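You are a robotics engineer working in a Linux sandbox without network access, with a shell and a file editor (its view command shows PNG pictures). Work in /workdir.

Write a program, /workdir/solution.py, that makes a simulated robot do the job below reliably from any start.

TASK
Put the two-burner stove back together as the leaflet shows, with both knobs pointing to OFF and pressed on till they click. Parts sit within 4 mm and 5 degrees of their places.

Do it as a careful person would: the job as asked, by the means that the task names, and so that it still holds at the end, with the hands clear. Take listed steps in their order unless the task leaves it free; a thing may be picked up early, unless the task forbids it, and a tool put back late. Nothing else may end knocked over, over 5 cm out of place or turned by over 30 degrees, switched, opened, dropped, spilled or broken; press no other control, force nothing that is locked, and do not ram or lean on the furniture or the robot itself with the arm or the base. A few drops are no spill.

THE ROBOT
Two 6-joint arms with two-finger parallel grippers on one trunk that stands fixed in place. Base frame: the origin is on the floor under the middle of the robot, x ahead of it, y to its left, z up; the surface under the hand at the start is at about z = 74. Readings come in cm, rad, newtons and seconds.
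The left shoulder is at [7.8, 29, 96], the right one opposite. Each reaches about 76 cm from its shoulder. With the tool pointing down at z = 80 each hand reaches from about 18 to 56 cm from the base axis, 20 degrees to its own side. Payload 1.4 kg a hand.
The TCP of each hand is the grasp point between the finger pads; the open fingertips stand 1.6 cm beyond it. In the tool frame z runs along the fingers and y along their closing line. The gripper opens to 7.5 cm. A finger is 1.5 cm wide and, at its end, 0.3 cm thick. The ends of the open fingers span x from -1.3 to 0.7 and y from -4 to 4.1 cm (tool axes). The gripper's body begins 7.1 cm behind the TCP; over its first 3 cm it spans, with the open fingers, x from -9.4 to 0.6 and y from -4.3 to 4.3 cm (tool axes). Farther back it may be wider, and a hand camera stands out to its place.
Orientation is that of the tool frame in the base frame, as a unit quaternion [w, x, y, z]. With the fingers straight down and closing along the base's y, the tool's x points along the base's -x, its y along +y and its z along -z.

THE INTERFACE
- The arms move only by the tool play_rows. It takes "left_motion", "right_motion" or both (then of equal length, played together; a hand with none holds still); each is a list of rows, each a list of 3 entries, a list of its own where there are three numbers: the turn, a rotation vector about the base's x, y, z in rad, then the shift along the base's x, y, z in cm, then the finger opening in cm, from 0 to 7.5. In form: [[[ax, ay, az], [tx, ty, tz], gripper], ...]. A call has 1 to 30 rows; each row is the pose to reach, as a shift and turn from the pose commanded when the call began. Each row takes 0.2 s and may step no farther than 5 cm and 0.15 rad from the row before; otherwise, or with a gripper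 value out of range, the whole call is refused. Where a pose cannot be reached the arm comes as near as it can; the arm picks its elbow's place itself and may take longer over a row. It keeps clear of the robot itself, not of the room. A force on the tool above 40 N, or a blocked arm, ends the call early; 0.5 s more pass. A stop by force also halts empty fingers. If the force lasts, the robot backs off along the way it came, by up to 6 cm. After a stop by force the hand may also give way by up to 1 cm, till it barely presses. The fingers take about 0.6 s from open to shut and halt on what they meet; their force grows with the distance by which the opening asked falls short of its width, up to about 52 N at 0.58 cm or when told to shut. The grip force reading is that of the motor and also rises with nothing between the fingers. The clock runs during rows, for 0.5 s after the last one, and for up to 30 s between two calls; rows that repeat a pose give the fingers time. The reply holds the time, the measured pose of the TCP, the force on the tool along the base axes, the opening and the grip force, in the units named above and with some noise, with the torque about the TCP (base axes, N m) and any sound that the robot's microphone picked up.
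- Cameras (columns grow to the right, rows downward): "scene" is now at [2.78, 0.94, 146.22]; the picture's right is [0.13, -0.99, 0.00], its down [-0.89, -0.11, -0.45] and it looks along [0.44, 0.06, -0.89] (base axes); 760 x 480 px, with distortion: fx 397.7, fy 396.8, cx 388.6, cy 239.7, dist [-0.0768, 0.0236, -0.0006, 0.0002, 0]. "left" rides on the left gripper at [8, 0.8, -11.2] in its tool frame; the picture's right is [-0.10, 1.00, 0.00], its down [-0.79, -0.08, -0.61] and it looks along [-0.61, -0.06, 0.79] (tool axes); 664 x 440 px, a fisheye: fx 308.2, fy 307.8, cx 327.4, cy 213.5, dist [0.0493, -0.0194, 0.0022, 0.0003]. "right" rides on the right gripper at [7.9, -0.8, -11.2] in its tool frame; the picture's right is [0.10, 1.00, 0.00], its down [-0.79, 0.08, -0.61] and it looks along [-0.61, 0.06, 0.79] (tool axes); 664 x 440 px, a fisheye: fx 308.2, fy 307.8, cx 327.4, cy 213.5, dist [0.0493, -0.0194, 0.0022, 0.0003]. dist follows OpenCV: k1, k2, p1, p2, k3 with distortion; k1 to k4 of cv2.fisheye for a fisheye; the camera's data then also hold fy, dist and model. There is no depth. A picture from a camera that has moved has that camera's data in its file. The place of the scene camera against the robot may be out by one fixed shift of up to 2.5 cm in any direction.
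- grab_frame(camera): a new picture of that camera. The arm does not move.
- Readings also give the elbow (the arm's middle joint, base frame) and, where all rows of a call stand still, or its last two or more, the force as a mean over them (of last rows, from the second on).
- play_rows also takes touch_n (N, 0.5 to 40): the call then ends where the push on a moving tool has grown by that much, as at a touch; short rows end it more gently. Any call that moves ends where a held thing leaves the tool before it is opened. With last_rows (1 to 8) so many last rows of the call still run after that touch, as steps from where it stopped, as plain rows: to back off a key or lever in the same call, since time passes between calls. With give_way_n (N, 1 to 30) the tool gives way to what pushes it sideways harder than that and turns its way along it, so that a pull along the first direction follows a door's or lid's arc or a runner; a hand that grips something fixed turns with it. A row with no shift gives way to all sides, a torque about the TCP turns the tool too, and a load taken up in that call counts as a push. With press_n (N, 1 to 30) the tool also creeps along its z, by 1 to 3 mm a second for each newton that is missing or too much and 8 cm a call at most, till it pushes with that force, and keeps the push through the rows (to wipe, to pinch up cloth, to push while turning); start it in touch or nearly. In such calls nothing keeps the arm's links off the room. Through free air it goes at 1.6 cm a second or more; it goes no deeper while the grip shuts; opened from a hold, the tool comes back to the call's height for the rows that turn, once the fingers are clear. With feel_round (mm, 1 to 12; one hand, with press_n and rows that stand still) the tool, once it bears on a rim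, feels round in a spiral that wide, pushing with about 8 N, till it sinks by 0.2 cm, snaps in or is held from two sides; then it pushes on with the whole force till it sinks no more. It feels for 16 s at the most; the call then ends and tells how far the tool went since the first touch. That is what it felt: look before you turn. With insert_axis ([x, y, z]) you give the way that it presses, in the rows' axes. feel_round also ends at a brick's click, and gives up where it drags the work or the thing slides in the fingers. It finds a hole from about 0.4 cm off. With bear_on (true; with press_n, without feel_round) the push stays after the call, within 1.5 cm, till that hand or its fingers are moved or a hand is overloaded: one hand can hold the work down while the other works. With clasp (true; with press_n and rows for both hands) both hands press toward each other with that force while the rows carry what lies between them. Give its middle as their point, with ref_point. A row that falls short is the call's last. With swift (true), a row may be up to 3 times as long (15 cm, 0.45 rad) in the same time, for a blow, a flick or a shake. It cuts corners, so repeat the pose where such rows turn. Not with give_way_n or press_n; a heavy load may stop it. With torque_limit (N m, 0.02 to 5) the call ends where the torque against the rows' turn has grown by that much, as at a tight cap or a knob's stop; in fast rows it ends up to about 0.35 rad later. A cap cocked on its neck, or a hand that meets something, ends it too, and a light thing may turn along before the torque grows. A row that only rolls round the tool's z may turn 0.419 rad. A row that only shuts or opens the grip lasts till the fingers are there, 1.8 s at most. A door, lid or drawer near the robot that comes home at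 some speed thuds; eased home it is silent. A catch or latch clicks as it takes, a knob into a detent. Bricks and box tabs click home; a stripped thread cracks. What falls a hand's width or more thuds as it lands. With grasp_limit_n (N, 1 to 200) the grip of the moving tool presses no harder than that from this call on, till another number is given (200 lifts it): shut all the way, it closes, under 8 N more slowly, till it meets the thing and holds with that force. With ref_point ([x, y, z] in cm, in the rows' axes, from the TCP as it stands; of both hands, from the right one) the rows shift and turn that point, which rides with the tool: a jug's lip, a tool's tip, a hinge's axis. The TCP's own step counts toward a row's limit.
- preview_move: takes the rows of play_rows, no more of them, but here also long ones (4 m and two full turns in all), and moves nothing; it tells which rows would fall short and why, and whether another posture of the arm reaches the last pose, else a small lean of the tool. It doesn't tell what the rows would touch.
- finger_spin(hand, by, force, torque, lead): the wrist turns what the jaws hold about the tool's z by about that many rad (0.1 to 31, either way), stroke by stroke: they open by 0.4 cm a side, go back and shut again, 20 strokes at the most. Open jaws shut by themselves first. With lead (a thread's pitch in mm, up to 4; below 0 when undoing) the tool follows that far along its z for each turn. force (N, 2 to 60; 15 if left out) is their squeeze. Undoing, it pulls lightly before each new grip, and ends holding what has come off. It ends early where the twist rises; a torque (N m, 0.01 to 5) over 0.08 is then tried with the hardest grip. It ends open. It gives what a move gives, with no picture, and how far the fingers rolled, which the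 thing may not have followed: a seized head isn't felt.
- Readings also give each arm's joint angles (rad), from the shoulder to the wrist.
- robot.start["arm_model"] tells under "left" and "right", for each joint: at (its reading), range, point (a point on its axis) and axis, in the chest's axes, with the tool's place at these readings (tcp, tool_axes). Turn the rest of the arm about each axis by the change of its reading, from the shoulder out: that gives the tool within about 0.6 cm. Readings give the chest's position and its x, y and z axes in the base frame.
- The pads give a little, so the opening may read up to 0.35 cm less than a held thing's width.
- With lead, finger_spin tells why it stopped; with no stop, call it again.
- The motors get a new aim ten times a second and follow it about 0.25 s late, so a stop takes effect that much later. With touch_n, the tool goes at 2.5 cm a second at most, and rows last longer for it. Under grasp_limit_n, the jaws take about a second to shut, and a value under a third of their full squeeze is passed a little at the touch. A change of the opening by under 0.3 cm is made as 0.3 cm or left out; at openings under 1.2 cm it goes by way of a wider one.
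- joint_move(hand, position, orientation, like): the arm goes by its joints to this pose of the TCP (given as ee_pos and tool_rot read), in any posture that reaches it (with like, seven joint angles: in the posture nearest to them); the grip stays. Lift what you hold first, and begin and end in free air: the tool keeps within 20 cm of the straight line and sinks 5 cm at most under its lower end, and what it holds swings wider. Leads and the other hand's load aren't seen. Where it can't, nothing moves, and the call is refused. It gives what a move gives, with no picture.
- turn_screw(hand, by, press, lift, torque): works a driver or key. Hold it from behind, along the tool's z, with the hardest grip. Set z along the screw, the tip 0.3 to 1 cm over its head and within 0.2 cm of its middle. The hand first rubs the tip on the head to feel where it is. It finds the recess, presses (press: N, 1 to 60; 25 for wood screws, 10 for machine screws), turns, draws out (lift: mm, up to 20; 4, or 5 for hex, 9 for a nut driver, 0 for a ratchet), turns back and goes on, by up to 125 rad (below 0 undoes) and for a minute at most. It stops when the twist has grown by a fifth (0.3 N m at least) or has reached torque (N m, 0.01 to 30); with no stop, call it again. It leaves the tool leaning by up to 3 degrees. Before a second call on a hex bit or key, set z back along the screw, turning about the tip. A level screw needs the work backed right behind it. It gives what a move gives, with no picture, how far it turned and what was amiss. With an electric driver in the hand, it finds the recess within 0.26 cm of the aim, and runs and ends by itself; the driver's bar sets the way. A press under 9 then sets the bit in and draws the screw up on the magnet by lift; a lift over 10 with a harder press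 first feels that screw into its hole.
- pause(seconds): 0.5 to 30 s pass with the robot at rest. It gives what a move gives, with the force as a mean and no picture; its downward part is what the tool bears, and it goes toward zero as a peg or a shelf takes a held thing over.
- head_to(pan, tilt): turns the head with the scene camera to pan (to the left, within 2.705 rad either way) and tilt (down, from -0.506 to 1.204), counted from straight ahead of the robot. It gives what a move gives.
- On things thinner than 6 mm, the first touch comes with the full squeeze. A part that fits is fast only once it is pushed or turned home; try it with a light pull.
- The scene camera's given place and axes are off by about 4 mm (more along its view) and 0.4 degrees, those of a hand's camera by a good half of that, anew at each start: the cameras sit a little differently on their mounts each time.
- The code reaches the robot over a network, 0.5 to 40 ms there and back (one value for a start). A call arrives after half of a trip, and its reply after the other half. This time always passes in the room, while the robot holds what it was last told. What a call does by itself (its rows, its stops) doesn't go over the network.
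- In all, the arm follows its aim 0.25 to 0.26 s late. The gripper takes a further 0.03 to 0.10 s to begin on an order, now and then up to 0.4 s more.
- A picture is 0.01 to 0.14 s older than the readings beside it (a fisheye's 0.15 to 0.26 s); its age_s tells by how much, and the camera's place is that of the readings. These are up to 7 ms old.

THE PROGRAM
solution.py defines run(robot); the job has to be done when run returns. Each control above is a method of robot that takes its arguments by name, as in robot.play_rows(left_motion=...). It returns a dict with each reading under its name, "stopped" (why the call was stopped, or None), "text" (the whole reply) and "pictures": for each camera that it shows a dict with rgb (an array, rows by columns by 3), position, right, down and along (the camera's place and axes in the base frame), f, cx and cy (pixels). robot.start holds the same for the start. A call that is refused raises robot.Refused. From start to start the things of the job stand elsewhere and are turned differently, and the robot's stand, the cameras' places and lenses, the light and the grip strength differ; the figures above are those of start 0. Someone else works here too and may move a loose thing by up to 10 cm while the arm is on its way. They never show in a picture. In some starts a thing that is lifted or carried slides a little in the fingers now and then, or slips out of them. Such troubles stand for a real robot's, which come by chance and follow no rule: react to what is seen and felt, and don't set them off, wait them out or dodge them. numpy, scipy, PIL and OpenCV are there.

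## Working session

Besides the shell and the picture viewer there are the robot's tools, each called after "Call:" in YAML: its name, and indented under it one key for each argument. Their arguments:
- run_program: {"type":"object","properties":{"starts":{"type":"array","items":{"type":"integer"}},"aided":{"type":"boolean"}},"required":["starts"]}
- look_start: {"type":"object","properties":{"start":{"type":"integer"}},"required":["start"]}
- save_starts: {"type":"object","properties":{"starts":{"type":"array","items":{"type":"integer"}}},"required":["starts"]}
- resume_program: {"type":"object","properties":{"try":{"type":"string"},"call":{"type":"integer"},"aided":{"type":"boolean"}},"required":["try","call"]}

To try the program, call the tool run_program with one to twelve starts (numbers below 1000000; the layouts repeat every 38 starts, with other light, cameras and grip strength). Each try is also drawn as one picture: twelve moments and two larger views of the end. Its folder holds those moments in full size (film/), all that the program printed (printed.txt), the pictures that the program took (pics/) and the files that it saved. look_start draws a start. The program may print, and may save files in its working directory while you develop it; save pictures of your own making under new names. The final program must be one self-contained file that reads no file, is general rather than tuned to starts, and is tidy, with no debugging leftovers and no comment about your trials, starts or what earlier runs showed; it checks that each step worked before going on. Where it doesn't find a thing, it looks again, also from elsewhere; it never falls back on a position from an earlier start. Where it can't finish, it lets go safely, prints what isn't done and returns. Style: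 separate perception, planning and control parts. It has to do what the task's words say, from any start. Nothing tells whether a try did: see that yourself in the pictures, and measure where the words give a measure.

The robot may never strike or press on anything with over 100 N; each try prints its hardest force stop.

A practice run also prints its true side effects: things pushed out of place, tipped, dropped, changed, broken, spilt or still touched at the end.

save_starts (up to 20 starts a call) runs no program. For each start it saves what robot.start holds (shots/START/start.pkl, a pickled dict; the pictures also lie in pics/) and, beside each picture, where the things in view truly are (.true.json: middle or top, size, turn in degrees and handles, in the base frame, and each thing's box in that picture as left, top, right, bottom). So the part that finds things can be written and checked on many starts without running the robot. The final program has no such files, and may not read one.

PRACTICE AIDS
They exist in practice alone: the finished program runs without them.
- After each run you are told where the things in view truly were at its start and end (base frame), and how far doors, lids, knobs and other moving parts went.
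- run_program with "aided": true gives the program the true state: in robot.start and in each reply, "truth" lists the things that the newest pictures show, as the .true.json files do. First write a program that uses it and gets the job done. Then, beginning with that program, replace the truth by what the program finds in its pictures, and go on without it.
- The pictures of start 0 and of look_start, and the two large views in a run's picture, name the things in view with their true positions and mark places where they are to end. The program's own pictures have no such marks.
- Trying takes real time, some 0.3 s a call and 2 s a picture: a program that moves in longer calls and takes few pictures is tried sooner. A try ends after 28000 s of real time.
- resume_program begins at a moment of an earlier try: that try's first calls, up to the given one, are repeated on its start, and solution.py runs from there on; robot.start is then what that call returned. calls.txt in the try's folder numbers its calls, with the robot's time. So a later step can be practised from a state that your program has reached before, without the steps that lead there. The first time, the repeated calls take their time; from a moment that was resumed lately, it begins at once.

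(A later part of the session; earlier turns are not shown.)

```bash
cd /workdir; cat runs/010_start0/notes.txt | cut -c1-180 | sed -n '34,48p'; grep -v -e travel -e candidate runs/010_start0/notes.txt | awk '/==/{f=1} f' | cut -c1-150 | sed 's/stopped in row//; s/the force on the tool changed by as much as was asked/TOUCH/' | head -150
```

```text
[21,5] [0, 0, 2] read-aim [ 0.47  0.01  0.25 -0.    0.04  0.03] true-model [ 0.18  0.16  0.08 -0.06  0.05  0.01] true-T [ 0.64  0.15  0.34 -0.06  0.09  0.04]
[25,6] [0, 0, -2] read-aim [ 0.5   0.12  0.25  0.15  0.01 -0.31] true-model [ 0.24  0.23  0.07 -0.07  0.06 -0.06] true-T [ 0.72  0.34  0.33  0.08  0.07 -0.37]
[29,7] [2, 0, 0] read-aim [ 0.54  0.22 -0.09 -0.    0.14 -0.1 ] true-model [ 0.21  0.24  0.17 -0.04  0.15 -0.04] true-T [ 0.75  0.46  0.09 -0.04  0.29 -0.14]
[33,8] [-2, 0, 0] read-aim [ 0.28 -0.3   0.26  0.12  0.15 -0.19] true-model [ 0.17  0.17 -0.06 -0.09 -0.02  0.01] true-T [ 0.44 -0.14  0.2   0.03  0.13 -0.18]
[37,9] [0, 2, 0] read-aim [ 0.19 -0.29 -0.11  0.08  0.22 -0.03] true-model [ 0.17  0.16 -0.   -0.05  0.03  0.01] true-T [ 0.36 -0.13 -0.11  0.02  0.25 -0.02]
[41,10] [0, -2, 0] read-aim [ 0.18  0.31  0.34  0.04  0.13 -0.27] true-model [ 0.2   0.24  0.1  -0.06  0.06 -0.06] true-T [ 0.38  0.55  0.44 -0.01  0.19 -0.33]
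[45,11] [0, 0, 2] read-aim [ 0.22 -0.05  0.24  0.12  0.01  0.16] true-model [ 0.18  0.15  0.18 -0.02  0.15  0.04] true-T [0.39 0.09 0.43 0.1  0.16 0.2 ]
[48,12] +x.1 read-aim [0.14 0.08 0.23 0.04 0.02 0.03] true-model [ 0.2   0.18  0.21 -0.04  0.15  0.02] true-T [0.33 0.26 0.45 0.09 0.17 0.05]
[51,13] +x.1 read-aim [ 0.13  0.09  0.35 -0.04  0.07  0.06] true-model [ 0.2   0.19  0.11 -0.06  0.08  0.02] true-T [0.32 0.27 0.46 0.1  0.15 0.07]
[54,14] +x.1 read-aim [ 0.13  0.09  0.35 -0.12  0.04  0.02] true-model [ 0.19  0.17  0.14 -0.06  0.1   0.03] true-T [0.31 0.25 0.49 0.12 0.14 0.04]
[57,15] +x.1 read-aim [ 0.13  0.09  0.35 -0.02  0.01 -0.02] true-model [ 0.21  0.17  0.09 -0.07  0.07  0.01] true-T [ 0.33  0.26  0.44  0.31  0.08 -0.  ]
[60,16] +y.1 read-aim [ 0.18 -0.16  0.47  0.06 -0.02  0.05] true-model [ 0.2   0.18 -0.05 -0.08 -0.03  0.01] true-T [0.37 0.01 0.42 0.37 0.05 0.06]
[63,17] +y.1 read-aim [ 0.22 -0.05  0.35 -0.02  0.02 -0.06] true-model [ 0.22  0.2  -0.09 -0.09 -0.05 -0.01] true-T [ 0.44  0.15  0.27  0.28  0.17 -0.06]
[66,18] +y.1 read-aim [ 0.24  0.06  0.35  0.01  0.07 -0.13] true-model [ 0.18  0.18 -0.06 -0.08 -0.03  0.  ] true-T [ 0.43  0.25  0.3   0.33  0.34 -0.12]
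[69,19] +y.1 read-aim [ 0.24  0.06  0.35 -0.   -0.   -0.13] true-model [ 0.18  0.21 -0.06 -0.08 -0.04 -0.02] true-T [ 0.44  0.27  0.29  0.31  0.36 -0.15]
[84,23] == left drip pan left final cost 1.70 tilt 56.00 yaws 109.18 41.82
[92,25]   follow Pan [ 0.03  0.04 -0.01  0.01  0.01  0.02] 0.64 0.87
[92,25]   at hover [-0.37 -0.34  0.23 -0.08 -0.07 -0.01]
[94,25]   down [0.18 0.05 0.2  0.1  0.   0.05] None
[95,25]   width 0.46 0.40 51.70
[98,26]   follow Pan [-2.78 -2.55  1.23 -0.13 -0.14 -0.66] 0.72 0.79
[98,26]   lifted None 0.44
[102,27]   follow Pan [-0.58  0.2   0.03  0.07  0.06 -0.09] 0.59 0.80
[102,27]   stove [ 0.03  0.47 -0.22 -0.18 -0.36 -0.1 ] 0.71 0.16
[102,27]   servo [ 1.53 -0.42 -0.63 -0.11 -0.45 -0.47]
[108,28]   follow Pan [-0.02  0.07 -0.07  0.01 -0.01  0.01] 0.63 0.80
[108,28]   stove [-0.04  0.52 -0.37 -0.26 -0.46 -0.07] 0.72 0.15
[108,28]   servo [-0.17 -0.04 -0.01 -0.1   0.03 -0.01]
[114,29]   follow Pan [ 0.    0.05 -0.02  0.   -0.   -0.02] 0.63 0.80
[114,29]   stove [ 0.02  0.46 -0.4  -0.28 -0.46 -0.12] 0.68 0.16
[114,29]   servo [-0.23 -0.27  0.06  0.05 -0.13 -0.04]
[117,30]   follow Pan [ 0.06  0.15  0.15 -0.02  0.02 -0.01] 0.64 0.81
[117,30]   stove [ 0.02  0.51 -0.35 -0.28 -0.45 -0.12] 0.69 0.16
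[117,30]   servo [-0.12 -0.15 -0.06  0.01 -0.04  0.02]
[118,30]   down [ 0.    0.15  0.13  0.07 -0.07  0.56] None [-0.5, -0.2, 1.7]
[122,31]   stove [-0.09  0.35 -0.25 -0.26 -0.37 -0.  ] 0.72 0.42
[122,31]   follow Pan [ 0.04 -0.22  0.    0.06 -0.07 -0.03] 0.53 0.84
[122,31]   placed [ 3.3  11.93 -0.03  1.  ] True
[122,31] == right drip pan right final cost 1.71 tilt 56.00 yaws -75.00 -18.18
[130,33]   follow Pan [-0.04 -0.04  0.02  0.01  0.16 -0.  ] 0.59 0.87
[130,33]   at hover [ 0.07  0.3   0.19 -0.19 -0.1   0.06]
[133,33]   down [ 0.09 -0.1  -0.18 -0.08 -0.02  0.1 ] None
[134,33]   width 0.42 0.40 52.30
[137,34]   follow Pan [ 6.91 -3.4  -0.04  0.04  0.24 -0.2 ] 0.28 0.81
[137,34]   lifted None 0.41
[140,35]   follow Pan [ 1.13  7.56  0.85  0.01  0.1  -1.15] 0.56 0.77
[140,35]   stove [ 0.23  0.08  0.15 -0.56  0.28  0.16] 0.73 0.05
[140,35]   servo [-1.65 -7.77 -0.55 -0.54  0.12  0.44]
[146,36]   follow Pan [ 0.12  0.34  0.01  0.08 -0.02 -0.03] 0.50 0.78
[146,36]   stove [-0.11  0.03  0.35 -0.42  0.1  -0.07] 0.48 0.02
[146,36]   servo [-0.25 -0.08  0.15  0.07 -0.16 -0.18]
[152,37]   follow Pan [ 0.06  0.08 -0.1  -0.   -0.02 -0.02] 0.53 0.79
[152,37]   stove [-0.09  0.05  0.3  -0.39  0.04 -0.09] 0.47 0.02
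[152,37]   servo [ 0.1  -0.14  0.05  0.03 -0.18 -0.02]
[158,38]   follow Pan [ 0.04  0.23  0.09 -0.04  0.03 -0.03] 0.52 0.77
[158,38]   stove [-0.08  0.05  0.24 -0.36  0.04 -0.08] 0.60 0.01
[158,38]   servo [ 0.19  0.02 -0.15  0.02 -0.08 -0.15]
[159,38]   down [-0.13 -0.66 -0.41  0.03 -0.11  1.07] None [-1.1, 0.0, 2.7]
[163,39]   stove [ 0.64  0.22  0.78 -0.52  0.38  0.22] 0.39 0.15
[163,39]   follow Pan [ 8.56  0.12 -0.02 -0.48  0.1   0.83] 0.44 0.83
[167,40] survey right drip pan [39.51 -6.38] 0.07 [0.07]
[167,40] == right drip pan left final cost 3.37 tilt 56.00 yaws -104.76 -108.18
[175,42] survey right drip pan [39.51 -6.38] 0.07 [0.07]
[175,42] == right drip pan left final cost 3.37 tilt 56.00 yaws -104.68 -108.18
```

```bash
cd /workdir/dev; wc -l src/*.py; cat src/0_head.py src/1_shapes.py
```

```text
   66 src/0_head.py
  284 src/1_shapes.py
  406 src/2_perception.py
   84 src/3_arm.py
  200 src/4_plan.py
   99 src/5_control.py
  215 src/6_task.py
 1354 total
"""Reassemble the two-burner stove in the order of its leaflet.

Lengths are in cm and angles in rad. A pose is a 4 x 4 matrix. A part's frame lies in the
middle of its foot; the stove's lies in the middle of its top plate, with x toward OFF.
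"""
from dataclasses import dataclass, field
from itertools import product

import cv2
import numpy as np
from numpy.linalg import inv, norm
from scipy.optimize import linear_sum_assignment
from scipy.spatial.transform import Rotation

DEG = np.pi / 180
AHEAD, ACROSS, UP = np.eye(3)
SIDE = {"left": 1, "right": -1}


def turn(vector):
    return Rotation.from_rotvec(vector).as_matrix()


def turn_of(matrix):
    return Rotation.from_matrix(matrix[:3, :3]).as_rotvec()


def pose(position=(0, 0, 0), rotation=np.eye(3)):
    result = np.eye(4)
    result[:3, :3], result[:3, 3] = rotation, position
    return result


def upright(position, yaw=0.0):
    return pose(position, turn(UP * yaw))


def carried(frame, points):
    return np.asarray(points, float) @ frame[:3, :3].T + frame[:3, 3]


def yaw_of(frame):
    return np.arctan2(frame[1, 0] - frame[0, 1], frame[0, 0] + frame[1, 1])


def lean_of(frame):
    return np.arccos(np.clip(frame[2, 2], -1, 1))


def wrapped(angle, period=2 * np.pi):
    return (angle + period / 2) % period - period / 2


def gap(start, end):
    """Turn and shift that lead from one pose to another, in the base's axes."""
    return np.r_[turn_of(end[:3, :3] @ start[:3, :3].T), end[:3, 3] - start[:3, 3]]


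def nudged(frame, step):
    return pose(frame[:3, 3] + step[3:], turn(step[:3]) @ frame[:3, :3])


def raised(frame, height):
    return pose(UP * height) @ frame


# ======================================================================================
# The things: their edges as a camera sees them, and their bulk
# ======================================================================================
# An outline has one row for each edge point: place, tangent, outward direction,
# polarity (1 if the outside is brighter, -1 if darker, 0 if either) and weight.
# A colour is red, green and blue as multiples of a drip pan's.

ALLOY, BRASS, ENAMEL, BLACK = (1.3, 1.3, 1.3), (1.5, 1.25, 0.6), (0.6, 0.65, 0.65), (0.4, 0.42, 0.42)


def circle(height, radius, eye=None, half=0, centre=(0, 0), polarity=0, weight=1.0, step=0.3):
    """A level circle; half = 1 keeps the part that faces the eye, -1 the part behind."""
    angle = np.linspace(0, 2 * np.pi, max(10, int(2 * np.pi * radius / step)), endpoint=False)
    out = np.c_[np.cos(angle), np.sin(angle), 0 * angle]
    points = np.r_[centre, height] + radius * out
    rows = np.c_[points, np.cross(UP, out), out, np.tile((polarity, weight), (len(out), 1))]
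    return rows[((eye - points) * out).sum(1) * half > 0] if half else rows


def segment(start, end, out, polarity=0, weight=1.0, step=0.6):
    start, along = np.asarray(start, float), np.subtract(end, start)
    count = max(2, int(norm(along) / step))
    points = start + np.outer((np.arange(count) + 0.5) / count, along)
    return np.c_[points, np.tile(np.r_[along / norm(along), out, polarity, weight], (count, 1))]


def post_outline(centre, radius, height, eye):
    """The foot and both flanks of a small dark post."""
    toward = eye[:2] - centre
    rows = [circle(0, radius, eye, 1, centre, polarity=1)]
    for sign in (1, -1):
        angle = np.arctan2(toward[1], toward[0]) + sign * np.arccos(min(radius / norm(toward), 1))
        out = np.array([np.cos(angle), np.sin(angle), 0])
        foot = np.r_[centre, 0.05] + radius * out
        rows.append(segment(foot, foot + UP * height, out, 1, step=height / 3.1))
    return np.vstack(rows)


@dataclass
class Box:
    low: np.ndarray
    high: np.ndarray

    def __post_init__(self):
        self.low, self.high = np.sort([self.low, self.high], axis=0).astype(float)

    def hides(self, points, eye, margin):
        ray = eye - points + 1e-9
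        a, b = (self.low - margin - points) / ray, (self.high + margin - points) / ray
        enter, leave = np.minimum(a, b).max(1), np.maximum(a, b).min(1)
        return (enter < leave) & (leave > 0) & (enter < 1)

    def distance(self, points):
        return np.maximum(self.low - points, points - self.high).max(-1)

    def outline(self, eye, polarity, step=0.6):
        rows, corners = [], np.array([self.low, self.high])
        for a, i, j in product(range(3), (0, 1), (0, 1)):
            b, c = (a + 1) % 3, (a + 2) % 3
            start, out = self.low.copy(), np.zeros(3)
            start[b], start[c], out[b], out[c] = corners[i, b], corners[j, c], 2 * i - 1, 2 * j - 1
            facing = (eye - start) * out > 0
            if facing[b] != facing[c]:
                end = np.where(np.arange(3) == a, self.high, start)
                rows.append(segment(start, end, out, polarity, step=step))
        return np.vstack(rows)


@dataclass
class Disc:
    radius: float
    bottom: float
    top: float
    centre: tuple = (0, 0)
    hollow: float = -np.inf     # radius of a round opening, which counts for distances only

    def hides(self, points, eye, margin):
        ray, start = eye - points + 1e-9, points[:, :2] - self.centre
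        a, b = ((z - points[:, 2]) / ray[:, 2] for z in (self.bottom, self.top))
        enter, leave = np.maximum(np.minimum(a, b), 0), np.minimum(np.maximum(a, b), 1)
        nearest = np.clip(-(start * ray[:, :2]).sum(1) / (ray[:, :2] ** 2).sum(1), enter, leave)
        return (enter < leave) & (norm(start + nearest[:, None] * ray[:, :2], axis=1) < self.radius + margin)

    def distance(self, points):
        radius = norm(points[..., :2] - self.centre, axis=-1)
        beside = np.maximum(radius - self.radius, self.hollow - radius)
        return np.maximum(beside, np.maximum(self.bottom - points[..., 2], points[..., 2] - self.top))


def seen_through(rows, eye, height, radius):
    """Those rows that the eye sees through a level round opening."""
    share = (height - rows[:, 2]) / (eye[2] - rows[:, 2])
    return rows[norm(rows[:, :2] + share[:, None] * (eye[:2] - rows[:, :2]), axis=1) < radius - 0.12]


class Stove:
    HALF = np.array([13.45, 23.4])
    HEIGHT = 6.2
    PIN_OFFSET = 7.38
    BORE = {"left": 1.39, "right": 1.10}
    BURNER = {side: np.array([3.23, 12.0 * sign]) for side, sign in SIDE.items()}
    STEM = {side: np.array([-10.26, 5.0 * sign]) for side, sign in SIDE.items()}
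    radius = 24

    def __init__(self):
        self.pins = [burner + self.PIN_OFFSET * np.array(corner)
                     for burner in self.BURNER.values() for corner in product((1, -1), repeat=2)]
        self.solids = ([Box(np.r_[-self.HALF, -self.HEIGHT], np.r_[self.HALF, -0.25])]
                       + [Disc(1.9, 0, 1.2, centre) for centre in self.BURNER.values()]
                       + [Disc(0.4, 0, 0.9, centre) for centre in self.pins]
                       + [Disc(0.3, 0, 1.4, centre) for centre in self.STEM.values()])

    def outline(self, eye):
        x, y = self.HALF
        rows = [post_outline(pin, 0.385, 0.55, eye) for pin in self.pins]
        for side, sign in SIDE.items():
            burner, stem = self.BURNER[side], self.STEM[side]
            rows += [segment((sign * x, -y, -0.2), (sign * x, y, -0.2), sign * AHEAD, weight=0.3),
                     segment((-x, sign * y, -0.2), (x, sign * y, -0.2), sign * ACROSS, weight=0.3),
                     circle(1.1, self.BORE[side], centre=burner, polarity=1),
                     circle(1.1, 1.87, eye, -1, burner),
                     circle(0, 1.91, eye, 1, burner, polarity=1),
                     post_outline(stem, 0.3, 1.1, eye),
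                     circle(0, 0.35, centre=stem + (0, 2.737), polarity=1),
                     circle(0, 0.17, centre=stem + (-1.847, 2.275), polarity=1, weight=0.5)]
        return np.vstack(rows)


class Tray:
    HALF, FLOOR, HEIGHT, WALL = np.array([19.5, 16.0]), 0.4, 1.2, 0.5
    radius = 20

    def __init__(self):
        (x, y), top = self.HALF, self.HEIGHT
        self.whole = Box((-x, -y, 0), (x, y, top))
        self.solids = [wall for sign in (1, -1) for wall in (Box((sign * x, -y, 0), (sign * (x - self.WALL), y, top)),
                                                             Box((-x, sign * y, 0), (x, sign * (y - self.WALL), top)))]

    def outline(self, eye):
        return self.whole.outline(eye, 0)


class Leaflet:
    """A board that leans away from the stove; its frame lies in the middle of its foot."""
    HALF, TOP, STAND = 21.0, np.array([16.7, 0, 24.0]), 2.6

    def __init__(self):
        self.solids = [self]

    def distance(self, points):
        normal = np.cross(self.TOP, ACROSS) / norm(self.TOP)
        return np.maximum(np.abs(points[..., 1]) - self.HALF, points @ normal)

    def outline(self, eye):
        ends = [self.HALF * ACROSS, -self.HALF * ACROSS]
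        return np.vstack([segment(*ends, -AHEAD)] + [segment(end, end + 0.7 * self.TOP, end / self.HALF) for end in ends])


class Pan:
    period = 0
    radius, height = 7.2, 1.2
    solids = [Disc(radius, 0, height, hollow=5.74)]

    def outline(self, eye):
        floor = np.vstack([circle(0.1, 5.74, step=0.5), circle(0.1, 2.05)])
        return np.vstack([circle(1.2, self.radius, step=0.5), circle(1.19, 6.55, step=0.5),
                          seen_through(floor, eye, 1.2, 6.55)])


@dataclass(eq=False)
class Socket:
    """A burner cup or flame ring: a band with a spigot below it and a recess on top."""
    colour: tuple
    radius: float
    height: float
    band_bottom: float
    recess_radius: float
    recess_floor: float
    period = 0

    def __post_init__(self):
        self.solids = [Disc(self.radius, self.band_bottom, self.height)]

    def outline(self, eye):
        rim = self.height - 0.05
        floor = np.vstack([circle(self.recess_floor, self.recess_radius - 0.15, eye, -1, weight=0.4),
                           circle(self.recess_floor, 0.71, step=0.12)])
        return np.vstack([circle(rim, self.radius, eye, -1, step=0.15),
                          circle(rim, self.radius, eye, 1, weight=0.5),
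                          circle(self.band_bottom, self.radius, eye, 1, weight=0.2),
                          circle(rim - 0.03, self.recess_radius, weight=0.5),
                          seen_through(floor, eye, rim, self.recess_radius)])


@dataclass(eq=False)
class Cap:
    radius: float
    colour, period = ENAMEL, 0
    height, band_bottom = 1.2, 0.45

    def __post_init__(self):
        self.solids = [Disc(self.radius, self.band_bottom, 1.05)]

    def outline(self, eye):
        return np.vstack([circle(1.0, self.radius, eye, -1, step=0.2),
                          circle(self.band_bottom, self.radius, eye, 1, weight=0.6, step=0.2),
                          circle(0.85, self.radius - 0.05, eye, 1, weight=0.3, step=0.2)])


class Support:
    """A square frame with four uprights whose prongs point to its middle."""
    period = np.pi / 2
    radius, height = 8.5, 5.15
    solids = [Box(*(np.array(box) @ turn(UP * quarter * np.pi / 2).T))
              for box, quarter in product([[(7.9, -8.5, 0), (8.5, 8.5, 0.51)],
                                           [(7.73, -0.227, 0.51), (8.48, 0.227, 5.15)],
                                           [(2.63, -0.227, 4.32), (8.48, 0.227, 5.15)]], range(4))]

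    def outline(self, eye):
        rows = []
        for box in self.solids:
            edge = box.outline(eye, 1)
            hidden = [other.hides(edge[:, :3], eye, 0.08) for other in self.solids if other is not box]
            rows.append(edge[~np.any(hidden, axis=0)])
        return np.vstack(rows)


class Knob:
    """A disc with a fin along x, whose white pointer lies on the +x half."""
    colour, period = BLACK, 2 * np.pi
    radius, height = 1.8, 2.3
    fin = Box((-1.6, -0.53, 0.72), (1.6, 0.53, 2.3))
    solids = [Disc(radius, 0, 0.72), fin]

    def outline(self, eye):
        disc = np.vstack([circle(0.72, self.radius, eye, -1, polarity=1, step=0.2),
                          circle(0, self.radius, eye, 1, polarity=1, weight=0.5, step=0.2)])
        fin = self.fin.outline(eye, 0, 0.25)
        fin = fin[fin[:, 2] > 0.8]
        against_disc = self.solids[0].hides(2 * fin[:, :3] - eye, eye, 0)
        fin[:, 10] = np.where(against_disc, 0.3, 1)
        pointer = [segment((0.21, y, 2.3), (1.4, y, 2.3), np.sign(y) * ACROSS, -1, step=0.15)
                   for y in (0.126, -0.126)]
        return np.vstack([disc[~self.fin.hides(disc[:, :3], eye, 0.08)], fin, *pointer,
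                          segment((0.21, -0.06, 2.3), (0.21, 0.06, 2.3), -AHEAD, -1)])


@dataclass(eq=False)
class Fingers:
    """The two fingers in the tool's frame; the hand's camera faces their side at x = NEAR."""
    opening: float
    TIP, NEAR, FAR = 1.65, 0.63, -0.65
    FLARE = 0.72                                            # widening toward -x for each cm from the tip
    THICKNESS = ((TIP, 0.3), (-1.04, 0.77), (-3.8, 1.92))   # (z, thickness)
    solids = ()

    def outline(self, eye):
        rows = []
        for sign in (1, -1):
            inner, out = sign * (self.opening / 2 + 0.03), sign * ACROSS
            tip, bend, root = [(self.NEAR, inner + sign * thickness, z) for z, thickness in self.THICKNESS]
            near, far = (self.NEAR, inner, self.TIP), (self.FAR, inner, self.TIP)
            rows += [segment(root, bend, out, 1, 0.5, 0.25), segment(bend, tip, out, 1, 1, 0.22),
                     segment(tip, near, UP, 1, 2), segment(near, far, -out, 1, 0.5, 0.3),
                     segment(far, far - 3.6 * np.array([self.FLARE, 0, 1]), -out, 1, 0.5, 0.37)]
        return np.vstack(rows)

    def hulls(self):
        """Convex pieces that cover what the hand's own camera sees of the gripper."""
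        x, half = self.NEAR, self.opening / 2
        pieces = [[(x, y, z) for y, z in product((4.4, -4.4), (-7, -14))],
                  [(x, half + y, z) for y, z in product((2.4, -3.55), (-6, -8))]]
        blade = [(x, 0, self.TIP), (x, 0.3, self.TIP), (x, 0.77, -1), (x, 0, -6), (-6.5, 0, -6), (self.FAR, 0, self.TIP)]
        root = [(x, 0.77, -1), (x, 2.45, -5), (x, 2.45, -7), (x, 0, -7), (x, 0, -1)]
        pieces += [(np.array(piece) + half * ACROSS) * (1, sign, 1) for piece in (blade, root) for sign in (1, -1)]
        return [np.array(piece) for piece in pieces]


STOVE, TRAY, LEAFLET, PAN, SUPPORT, KNOB = Stove(), Tray(), Leaflet(), Pan(), Support(), Knob()
CUP = {"left": Socket(ALLOY, 2.9, 2.1, 0.95, 2.38, 1.38), "right": Socket(ALLOY, 2.3, 2.1, 0.95, 1.74, 1.38)}
RING = {"left": Socket(BRASS, 3.0, 1.7, 0.6, 2.09, 0.97), "right": Socket(BRASS, 2.4, 1.7, 0.6, 1.46, 0.97)}
CAP = {"left": Cap(3.1), "right": Cap(2.5)}
```

```bash
cd /workdir/dev; cat src/2_perception.py
```

```text
# ======================================================================================
# Perception
# ======================================================================================

GAMMA = 2.2
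LEAST_SCORE = {PAN: 0.45, SUPPORT: 0.6, KNOB: 0.5, CAP["left"]: 0.5, CAP["right"]: 0.5}


def sample(image, pixels):
    u, v = pixels[..., 0].astype(np.float32), pixels[..., 1].astype(np.float32)
    return cv2.remap(image, u, v, cv2.INTER_LINEAR, borderMode=cv2.BORDER_REPLICATE)


class View:
    """One picture with its lens and the camera's pose."""

    def __init__(self, picture):
        rgb = picture["rgb"].astype(np.float32)
        self.image = cv2.GaussianBlur(rgb, (0, 0), 0.7)
        self.light = cv2.GaussianBlur(255 * (rgb / 255) ** GAMMA, (0, 0), 0.6)
        self.focal = np.array([picture["f"], picture.get("fy", picture["f"])])
        self.centre = np.array([picture["cx"], picture["cy"]])
        self.distortion = np.array(picture.get("dist", np.zeros(5)), float)
        self.fisheye = picture.get("model") == "fisheye"
        axes = np.array([picture["right"], picture["down"], picture["along"]], float).T
        self.camera = pose(picture["position"], Rotation.from_matrix(axes).as_matrix())
        self.usable = np.zeros(rgb.shape[:2], np.uint8)
        self.usable[3:-3, 3:-3] = 1
        if self.fisheye:
            v, u = np.indices(self.usable.shape)
            self.usable[np.hypot(u - self.centre[0], v - self.centre[1]) > 1.07 * self.focal[0]] = 0

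    @property
    def eye(self):
        return self.camera[:3, 3]

    def project(self, points):
        x, y, z = np.moveaxis((points - self.eye) @ self.camera[:3, :3], -1, 0)
        k = self.distortion
        if self.fisheye:
            radius = np.hypot(x, y) + 1e-9
            angle = np.arctan2(radius, z)
            scale = angle * np.polyval(np.r_[k[3::-1], 1], np.minimum(angle ** 2, 2.5)) / radius
            return np.stack([x * scale, y * scale], -1) * self.focal + self.centre
        x, y = x / np.maximum(z, 1e-3), y / np.maximum(z, 1e-3)
        square = np.minimum(x * x + y * y, 2.5)
        scale = np.polyval([k[4], k[1], k[0], 1], square) + 2 * (k[2] * y + k[3] * x)
        return np.stack([x * scale + k[3] * square, y * scale + k[2] * square], -1) * self.focal + self.centre

    def shows(self, pixels):
        u, v = np.moveaxis(np.clip(np.round(pixels), 0, np.array(self.usable.shape[::-1]) - 1).astype(int), -1, 0)
        return self.usable[v, u] > 0

    def leave_out(self, corners, margin=4):
        """Ignore the part of the picture that a convex body covers."""
        rim = np.vstack([corners + (np.roll(corners, 1, 0) - corners) * share for share in (0, 0.33, 0.66)])
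        hull = cv2.convexHull(self.project(rim).round().astype(np.int32))
        cv2.fillConvexPoly(self.usable, hull, 0)
        cv2.polylines(self.usable, [hull], True, 0, 2 * margin + 1)


@dataclass
class Sighting:
    pose: np.ndarray
    score: float = 0.0          # share of the visible outline that lies on edges in the picture
    seen: float = 0.0           # share of the outline that is visible
    covariance: np.ndarray = None


def visible_outline(view, frame, bodies, blockers):
    """The visible outline of bodies, given as (shape, pose in frame), and its share of the whole."""
    placed = [(shape, frame @ local) for shape, local in bodies]
    pieces, total = [], 0.0
    for index, (shape, place) in enumerate(placed):
        rows = shape.outline(carried(inv(place), view.eye))
        points = carried(place, rows[:, :3])
        keep = view.shows(view.project(points))
        for other, other_place in placed[:index] + placed[index + 1:] + list(blockers):
            local, eye = carried(inv(other_place), points), carried(inv(other_place), view.eye)
            for solid in other.solids[:1] if other is STOVE else other.solids:
                keep &= ~solid.hides(local, eye, 0.1)
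        local = bodies[index][1]
        total += rows[:, 10].sum()
        pieces.append(np.c_[carried(local, rows[:, :3]), rows[:, 3:6] @ local[:3, :3].T,
                            rows[:, 6:9] @ local[:3, :3].T, rows[:, 9:]][keep])
    rows = np.vstack(pieces)
    return rows, rows[:, 10].sum() / total


def edges_near(view, rows, frame, reach):
    """Along each row's normal in the picture: where edges lie (px) and how clear they are."""
    pixels = view.project(carried(frame, rows[:, :3]))
    tangent = view.project(carried(frame, rows[:, :3] + 0.02 * rows[:, 3:6])) - pixels
    tangent /= norm(tangent, axis=1, keepdims=True) + 1e-9
    outward = view.project(carried(frame, rows[:, :3] + 0.02 * rows[:, 6:9])) - pixels
    normal = tangent[:, ::-1] * (1, -1)
    normal *= np.where((outward * normal).sum(1) < 0, -1, 1)[:, None]
    steps = np.arange(-reach - 3, reach + 4.0)
    across = pixels[:, None] + steps[:, None] * normal[:, None]
    profile = np.mean([sample(view.light, across + s * tangent[:, None]) for s in (-1, 0, 1)], axis=0)
    slope = (profile[:, 2:] - profile[:, :-2]) / 2
    size = np.sqrt((slope ** 2).mean(2))
    before, here, after = size[:, :-2], size[:, 1:-1], size[:, 2:]
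    peak = (here >= before) & (here > after) & (slope[:, 1:-1].sum(2) * rows[:, 9, None] >= 0)
    offset = steps[2:-2] + np.where(peak, 0.5 * (before - after) / np.minimum(before - 2 * here + after, -1e-6), 0)
    grey = (profile[:, 2:-2].mean(2) / 255 + 1e-4) ** (1 / GAMMA)
    contrast = here / (GAMMA * grey ** (GAMMA - 1)) / (7.6 * grey + 1.5)
    return pixels, normal, offset, np.where(peak & (contrast > 0.5), contrast ** 2 / (1 + contrast ** 2), 0)


def fit(view, bodies, guess, spread, blockers=(), pivot=None, reaches=(8, 5, 3, 2, 2), start=None):
    """Move rigidly joined bodies from a guessed pose till their outline lies on the picture's edges.

    spread holds how far the guess may be out: three turns about the pivot, then three shifts.
    """
    pivot = guess[:3, 3] if pivot is None else pivot
    prior, frame = np.diag(spread ** -2), guess if start is None else start
    step = np.r_[turn_of(frame @ inv(guess)), carried(frame @ inv(guess), pivot) - pivot]
    for reach in reaches:
        rows, seen = visible_outline(view, frame, bodies, blockers)
        if len(rows) < 10:
            return Sighting(guess)
        origin, normal, offset, clarity = edges_near(view, rows, frame, reach)
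        for width in reach * np.array([0.6, 0.45, 0.35]):
            points = carried(frame, rows[:, :3])
            pixels = view.project(points)
            by_shift = np.stack([((view.project(points + 0.01 * axis) - pixels) * normal).sum(1) / 0.01
                                 for axis in np.eye(3)], 1)
            jacobian = np.c_[np.cross(points - pivot - step[3:], by_shift), by_shift]
            misses = offset - ((pixels - origin) * normal).sum(1)[:, None]
            matches = clarity * np.exp(-0.5 * (misses / width) ** 2)
            best = np.arange(len(rows)), matches.argmax(1)
            weight = matches[best] * rows[:, 10]
            weighted = jacobian.T * weight / (2 * width) ** 2
            information = weighted @ jacobian + prior
            step = step + np.linalg.solve(information, weighted @ misses[best] - prior @ step)
            frame = pose(pivot + step[3:], turn(step[:3])) @ pose(-pivot) @ guess
    return Sighting(frame, weight.sum() / rows[:, 10].sum(), seen, inv(information))


def fit_from_around(view, bodies, guess, spread, blockers=(), pivot=None, enough=0.7):
    """Like fit, but also from starts to each side of the guess, unless the first is good enough."""
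    pivot = guess[:3, 3] if pivot is None else pivot
    best = Sighting(guess)
    for step in np.vstack([np.zeros(6), np.diag(spread)[[3, 4, 5, 0, 1]], -np.diag(spread)[[3, 4, 5, 0, 1]]]):
        start = pose(pivot + step[3:], turn(step[:3])) @ pose(-pivot) @ guess
        sighting = fit(view, bodies, start, spread, blockers, pivot, (12, 8, 5, 3, 2, 2))
        best = max(best, sighting, key=lambda option: option.score)
        if best.score > enough:
            break
    return fit(view, bodies, guess, spread, blockers, pivot, (2, 2), best.pose) if best.score else best


def spread(lean, yaw, shift, rise):
    return np.array([lean * DEG, lean * DEG, yaw * DEG, shift, shift, rise])


def alone(shape):
    return [(shape, np.eye(4))]


class TopView:
    """The picture laid onto level planes over a patch of the table, for a search by templates."""

    def __init__(self, view, centre, half, cell):
        self.view, self.cell, self.planes = view, cell, {}
        self.grid = np.stack(np.meshgrid(*(c + np.arange(-h, h, cell) for c, h in zip(centre, half)),
                                         indexing="ij"), -1)

    def edges(self, height):
        """Edge direction, as cosine and sine of the doubled angle, weighted by clarity."""
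        if height not in self.planes:
            pixels = self.view.project(np.dstack([self.grid, np.full(self.grid.shape[:2], height)]))
            top = sample(self.view.image, pixels)
            dx, dy = cv2.Sobel(top, -1, 0, 1) / 8, cv2.Sobel(top, -1, 1, 0) / 8
            usable = cv2.erode(self.view.shows(pixels).astype(np.uint8), np.ones((3, 3), np.uint8))
            scale = usable / ((dx * dx + dy * dy).mean(2) + (0.03 * top.mean(2) + 1.5) ** 2)
            self.planes[height] = (dx * dx - dy * dy).mean(2) * scale, (2 * dx * dy).mean(2) * scale
        return self.planes[height]

    def match(self, rows, floor, yaw):
        """How well the level edges among the rows match with their origin at each cell."""
        rows = rows[np.abs(rows[:, 5]) < 0.5]
        rotation, layers = turn(UP * yaw), np.round((floor + rows[:, 2]) / 0.7)
        cells = np.round((rows[:, :3] @ rotation.T)[:, :2] / self.cell).astype(int)
        tangent = rows[:, 3:6] @ rotation.T
        angle, size, score = 2 * np.arctan2(tangent[:, 0], -tangent[:, 1]), np.abs(cells).max(0), 0
        for layer in np.unique(layers):
            share = rows[:, 10] * (layers == layer) / rows[:, 10].sum()
            for plane, wave in zip(self.edges(0.7 * layer), (np.cos, np.sin)):
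                kernel = np.zeros(2 * size + 1, np.float32)
                np.add.at(kernel, tuple((cells + size).T), wave(angle) * share)
                score = score + cv2.filter2D(plane, -1, kernel, borderType=cv2.BORDER_CONSTANT)
        return score

    def candidates(self, shape, floor, yaws, count):
        """The upright poses of a shape that match best, as (match, pose)."""
        rows = shape.outline(UP * 100)
        scores = np.array([self.match(rows, floor, yaw) for yaw in yaws])
        best, found, clear = scores.max(0), [], int(1.5 / self.cell)
        for _ in range(count):
            i, j = np.unravel_index(best.argmax(), best.shape)
            found.append((best[i, j], upright(np.r_[self.grid[i, j], floor], yaws[scores[:, i, j].argmax()])))
            cv2.circle(best, (int(j), int(i)), clear, -1, -1)
        return found


def surface_colour(view, shape, frame):
    """The middling colour of a round part's top, or None if too little of it shows."""
    height, share = {PAN: (0.1, 0.6), KNOB: (0.72, 0.6)}.get(shape, (shape.height - 0.1, 0.88))
    pixels = view.project(carried(frame, circle(height, shape.radius * share)[:, :3]))
    pixels = pixels[view.shows(pixels)]
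    return np.median(sample(view.image, pixels[None])[0], axis=0) + 1 if len(pixels) > 5 else None


def colour_mismatch(view, shape, frame, grey=None):
    """How unlike its kind a small part's colour is; grey is that of a drip pan in the same picture."""
    if shape in (PAN, SUPPORT):
        return 0.0
    colour = surface_colour(view, shape, frame)
    if colour is None:
        return 1.0
    if grey is None:
        return float(((colour[0] - colour[2]) / colour.sum() > 0.14) != (shape.colour is BRASS))
    miss = np.log(colour / grey / shape.colour)
    return norm(miss - miss.mean()) * (0.4 if shape.colour is BRASS else 1) + max(abs(miss.mean()) - 0.25, 0)


def trial_yaws(shape):
    return np.arange(0, shape.period, (4 if shape is SUPPORT else 15) * DEG) if shape.period else np.zeros(1)


def search(view, shape, floor, centre, half, yaws, freedom, cell=0.2, count=3, blockers=()):
    """Sightings of a shape that stands within half of centre, the best first."""
    top = TopView(view, centre, np.add(half, shape.radius), cell)
    found = [fit(view, alone(shape), guess, freedom, blockers) for _, guess in top.candidates(shape, floor, yaws, count)]
    return sorted(found, key=lambda sighting: -sighting.score * min(1, 2 * sighting.seen))


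def find_stove_from_hand(view, expected):
    """The stove in a hand camera's picture while that camera's pose may be out by several degrees."""
    given, found = view.camera, []
    for lean in product((-3 * DEG, 0, 3 * DEG), repeat=2):
        view.camera = nudged(given, np.r_[lean, 0, 0, 0, 0])
        top = TopView(view, expected[:2, 3], STOVE.HALF + 9, 0.3)
        yaws = yaw_of(expected) + np.arange(-6, 7, 1.5) * DEG
        found += [(match, given @ inv(view.camera) @ guess) for match, guess in top.candidates(STOVE, expected[2, 3], yaws, 1)]
    view.camera = given
    found.sort(key=lambda candidate: -candidate[0])
    return max((fit(view, alone(STOVE), guess, spread(3, 2, 1, 2), reaches=(14, 10, 7, 5, 3, 2, 2))
                for _, guess in found[:5]), key=lambda sighting: sighting.score)


def find_stove_from_above(view):
    """The stove in the scene camera's picture."""
    top = TopView(view, (45, 0), (40, 50), 0.35)
    found = [candidate for height in (78, 80, 82)
             for candidate in top.candidates(STOVE, height, np.arange(-16, 17, 2) * DEG, 2)]
    found.sort(key=lambda candidate: -candidate[0])
    return max((fit(view, alone(STOVE), guess, spread(0.4, 2, 1, 2)) for _, guess in found[:3]),
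               key=lambda sighting: sighting.score)


def find_leaflet(view, stove):
    stand = raised(stove, LEAFLET.STAND - STOVE.HEIGHT)
    guesses = [stand @ upright((x, y, 0), yaw * DEG) for x, y, yaw in product(range(15, 28, 2), (-3, 3), (-6, 0, 6))]
    return max((fit(view, alone(LEAFLET), guess, spread(0.1, 3, 2, 0.1), [(STOVE, stove)], reaches=(12, 6, 3, 2))
                for guess in guesses), key=lambda sighting: sighting.score)


@dataclass(eq=False)
class Part:
    name: str
    shape: object
    side: str                   # of the burner or stem that it belongs to
    seat: np.ndarray            # its place in the stove's frame
    plunge: float               # how far it sinks into or round what takes it
    base: "Part" = None         # the part that it rests on
    pose: np.ndarray = None     # where it was last seen; None if unknown or in a hand
    seated: bool = False


def parts_in_order():
    """The twelve parts, step by step as the leaflet shows them."""
    stacks = []
    for side, size in (("left", "large"), ("right", "small")):
        def on_burner(height):
            return pose(np.r_[STOVE.BURNER[side], height])
        cup = Part(f"{size} burner cup", CUP[side], side, on_burner(0.25), 0.95)
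        ring = Part(f"{size} flame ring", RING[side], side, on_burner(1.75), 0.6, cup)
        stacks.append([Part(f"{side} drip pan", PAN, side, on_burner(0), 1.2), cup, ring,
                       Part(f"{size} burner cap", CAP[side], side, on_burner(3.0), 0.45, ring),
                       Part(f"{side} pan support", SUPPORT, side, on_burner(0), 1.2),
                       Part(f"{side} knob", KNOB, side, pose(np.r_[STOVE.STEM[side], 0.1]), 1.3)])
    return [part for step in zip(*stacks) for part in step]


@dataclass
class World:
    """What is known of the table, in the frame of the scene camera's first picture, levelled."""
    stove: np.ndarray
    fixtures: list = field(default_factory=list)        # (shape, pose) of trays and leaflet
    parts: list = field(default_factory=parts_in_order)

    def floor_at(self, point):
        """The height of the stove's top, a tray's floor or the table under a point."""
        def covers(shape, frame):
            return (np.abs(carried(inv(frame), np.r_[point[:2], 0])[:2]) < shape.HALF).all()
        if covers(STOVE, self.stove):
            return self.stove[2, 3]
        on_tray = any(covers(shape, frame) for shape, frame in self.fixtures if shape is TRAY)
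        return self.stove[2, 3] - STOVE.HEIGHT + TRAY.FLOOR * on_tray

    def things(self, without=None):
        return [(STOVE, self.stove)] + [(part.shape, part.pose) for part in self.parts
                                        if part.pose is not None and part is not without]

    def assembly(self, without=None):
        """The stove and what sits on it, in the stove's frame."""
        return alone(STOVE) + [(part.shape, inv(self.stove) @ part.pose) for part in self.parts
                               if part.seated and part is not without]

    def place_for(self, part):
        """Where a part is to go, in the stove's frame: midway between its seat and what it rests on."""
        place = part.seat.copy()
        if part.base is not None:
            place[:2, 3] += 0.6 * (inv(self.stove) @ part.base.pose - part.base.seat)[:2, 3]
        return place

    def is_free_for(self, part, frame):
        """Whether a sighting could be this part, rather than a print on the leaflet or another thing."""
        point = frame[:3, 3]
        for shape, place in self.fixtures:
            x, y, _ = carried(inv(place), point)
            if shape is LEAFLET and x > 0 and abs(y) < LEAFLET.HALF + 0.2 * x:
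                return False
        return all(norm((other.pose - frame)[:2, 3]) > (1.0 if other.seated else 3.0)
                   for other in self.parts if other.pose is not None and other is not part)


def survey(view, world, wanted):
    """Look for the wanted parts in a scene picture, and give a pose to those that show."""
    top = TopView(view, world.stove[:2, 3] + (6, 0), (44, 78), 0.2)
    floors = (world.stove[2, 3] - STOVE.HEIGHT + TRAY.FLOOR, world.stove[2, 3])
    for group in ([PAN], [SUPPORT], [*RING.values(), *CAP.values(), *CUP.values(), KNOB]):
        parts = [part for part in wanted if part.shape in group]
        greys = [surface_colour(view, PAN, part.pose) for part in world.parts if part.shape is PAN and part.pose is not None]
        greys = [grey for grey in greys if grey is not None]
        spots = []      # for each place where something shows: {shape: (worth, pose)}
        for shape, floor in product(dict.fromkeys(part.shape for part in parts), floors):
            for _, guess in top.candidates(shape, floor, trial_yaws(shape), 12):
                if abs(world.floor_at(guess[:3, 3]) - floor) > 1 or not world.is_free_for(parts[0], guess):
                    continue
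                sighting = fit(view, alone(shape), guess, spread(2, 8, 0.4, 0.2), reaches=(3, 2, 2))
                worth = (sighting.score - LEAST_SCORE.get(shape, 0.3)
                         - 0.5 * colour_mismatch(view, shape, sighting.pose, np.mean(greys, axis=0) if greys else None))
                if worth > 0:
                    spot = next((spot for spot in spots for _, frame in spot.values()
                                 if norm((frame - sighting.pose)[:2, 3]) < max(shape.radius, 3)), None)
                    if spot is None:
                        spots.append(spot := {})
                    if worth > spot.get(shape, (0,))[0]:
                        spot[shape] = worth, sighting.pose
        worths = np.zeros((len(parts), len(spots)))
        for (i, part), (j, spot) in product(enumerate(parts), enumerate(spots)):
            if part.shape in spot:
                worth, frame = spot[part.shape]
                worths[i, j] = 1 + worth - 1e-4 * norm((world.stove @ part.seat - frame)[:2, 3])
        for i, j in zip(*linear_sum_assignment(worths, maximize=True)):
            if worths[i, j] > 0:
                frame = spots[j][parts[i].shape][1]
                note("survey", parts[i].name, frame[:2, 3], worths[i, j] - 1, np.sort(worths[i])[::-1][:4] - 1)
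                parts[i].pose = upright(np.r_[frame[:2, 3], world.floor_at(frame[:3, 3])], yaw_of(frame))


def find_part(view, world, part, half=13):
    """A part in a hand camera's picture, on or near where it was last seen; None if it doesn't show."""
    shape, centre, blockers = part.shape, part.pose[:2, 3], world.things(without=part)
    for sighting in search(view, shape, part.pose[2, 3], centre, (half, half), trial_yaws(shape),
                           spread(3, 8, 0.5, 0.5), 0.15, 5, blockers):
        note("  candidate", part.name, sighting.pose[:3, 3], sighting.score, sighting.seen)
        if convincing(view, shape, sighting) and world.is_free_for(part, sighting.pose):
            return sighting.pose
    return None


def convincing(view, shape, sighting):
    return (sighting.score > LEAST_SCORE.get(shape, 0.45) and sighting.seen > 0.3
            and colour_mismatch(view, shape, sighting.pose) < 0.5)


def follow_part(view, shape, expected, blockers=(), lean=2, shift=0.4, pivot=None):
    """A part close to where it is expected; None if it isn't there."""
    sighting = fit_from_around(view, alone(shape), expected, spread(lean, 5, shift, shift), blockers, pivot)
    note("  follow", type(shape).__name__, gap(expected, sighting.pose) * KK, sighting.score, sighting.seen)
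    return sighting.pose if convincing(view, shape, sighting) else None


def follow_stove(view, world, blockers=(), without=None):
    """The stove as a hand camera sees it, or None."""
    sighting = fit_from_around(view, world.assembly(without), world.stove, spread(1, 1, 0.4, 0.4), blockers,
                               pivot=view.eye + 12 * view.camera[:3, 2], enough=0.62)
    note("  stove", gap(world.stove, sighting.pose) * KK, sighting.score, sighting.seen)
    return sighting if sighting.score > 0.45 else None
```

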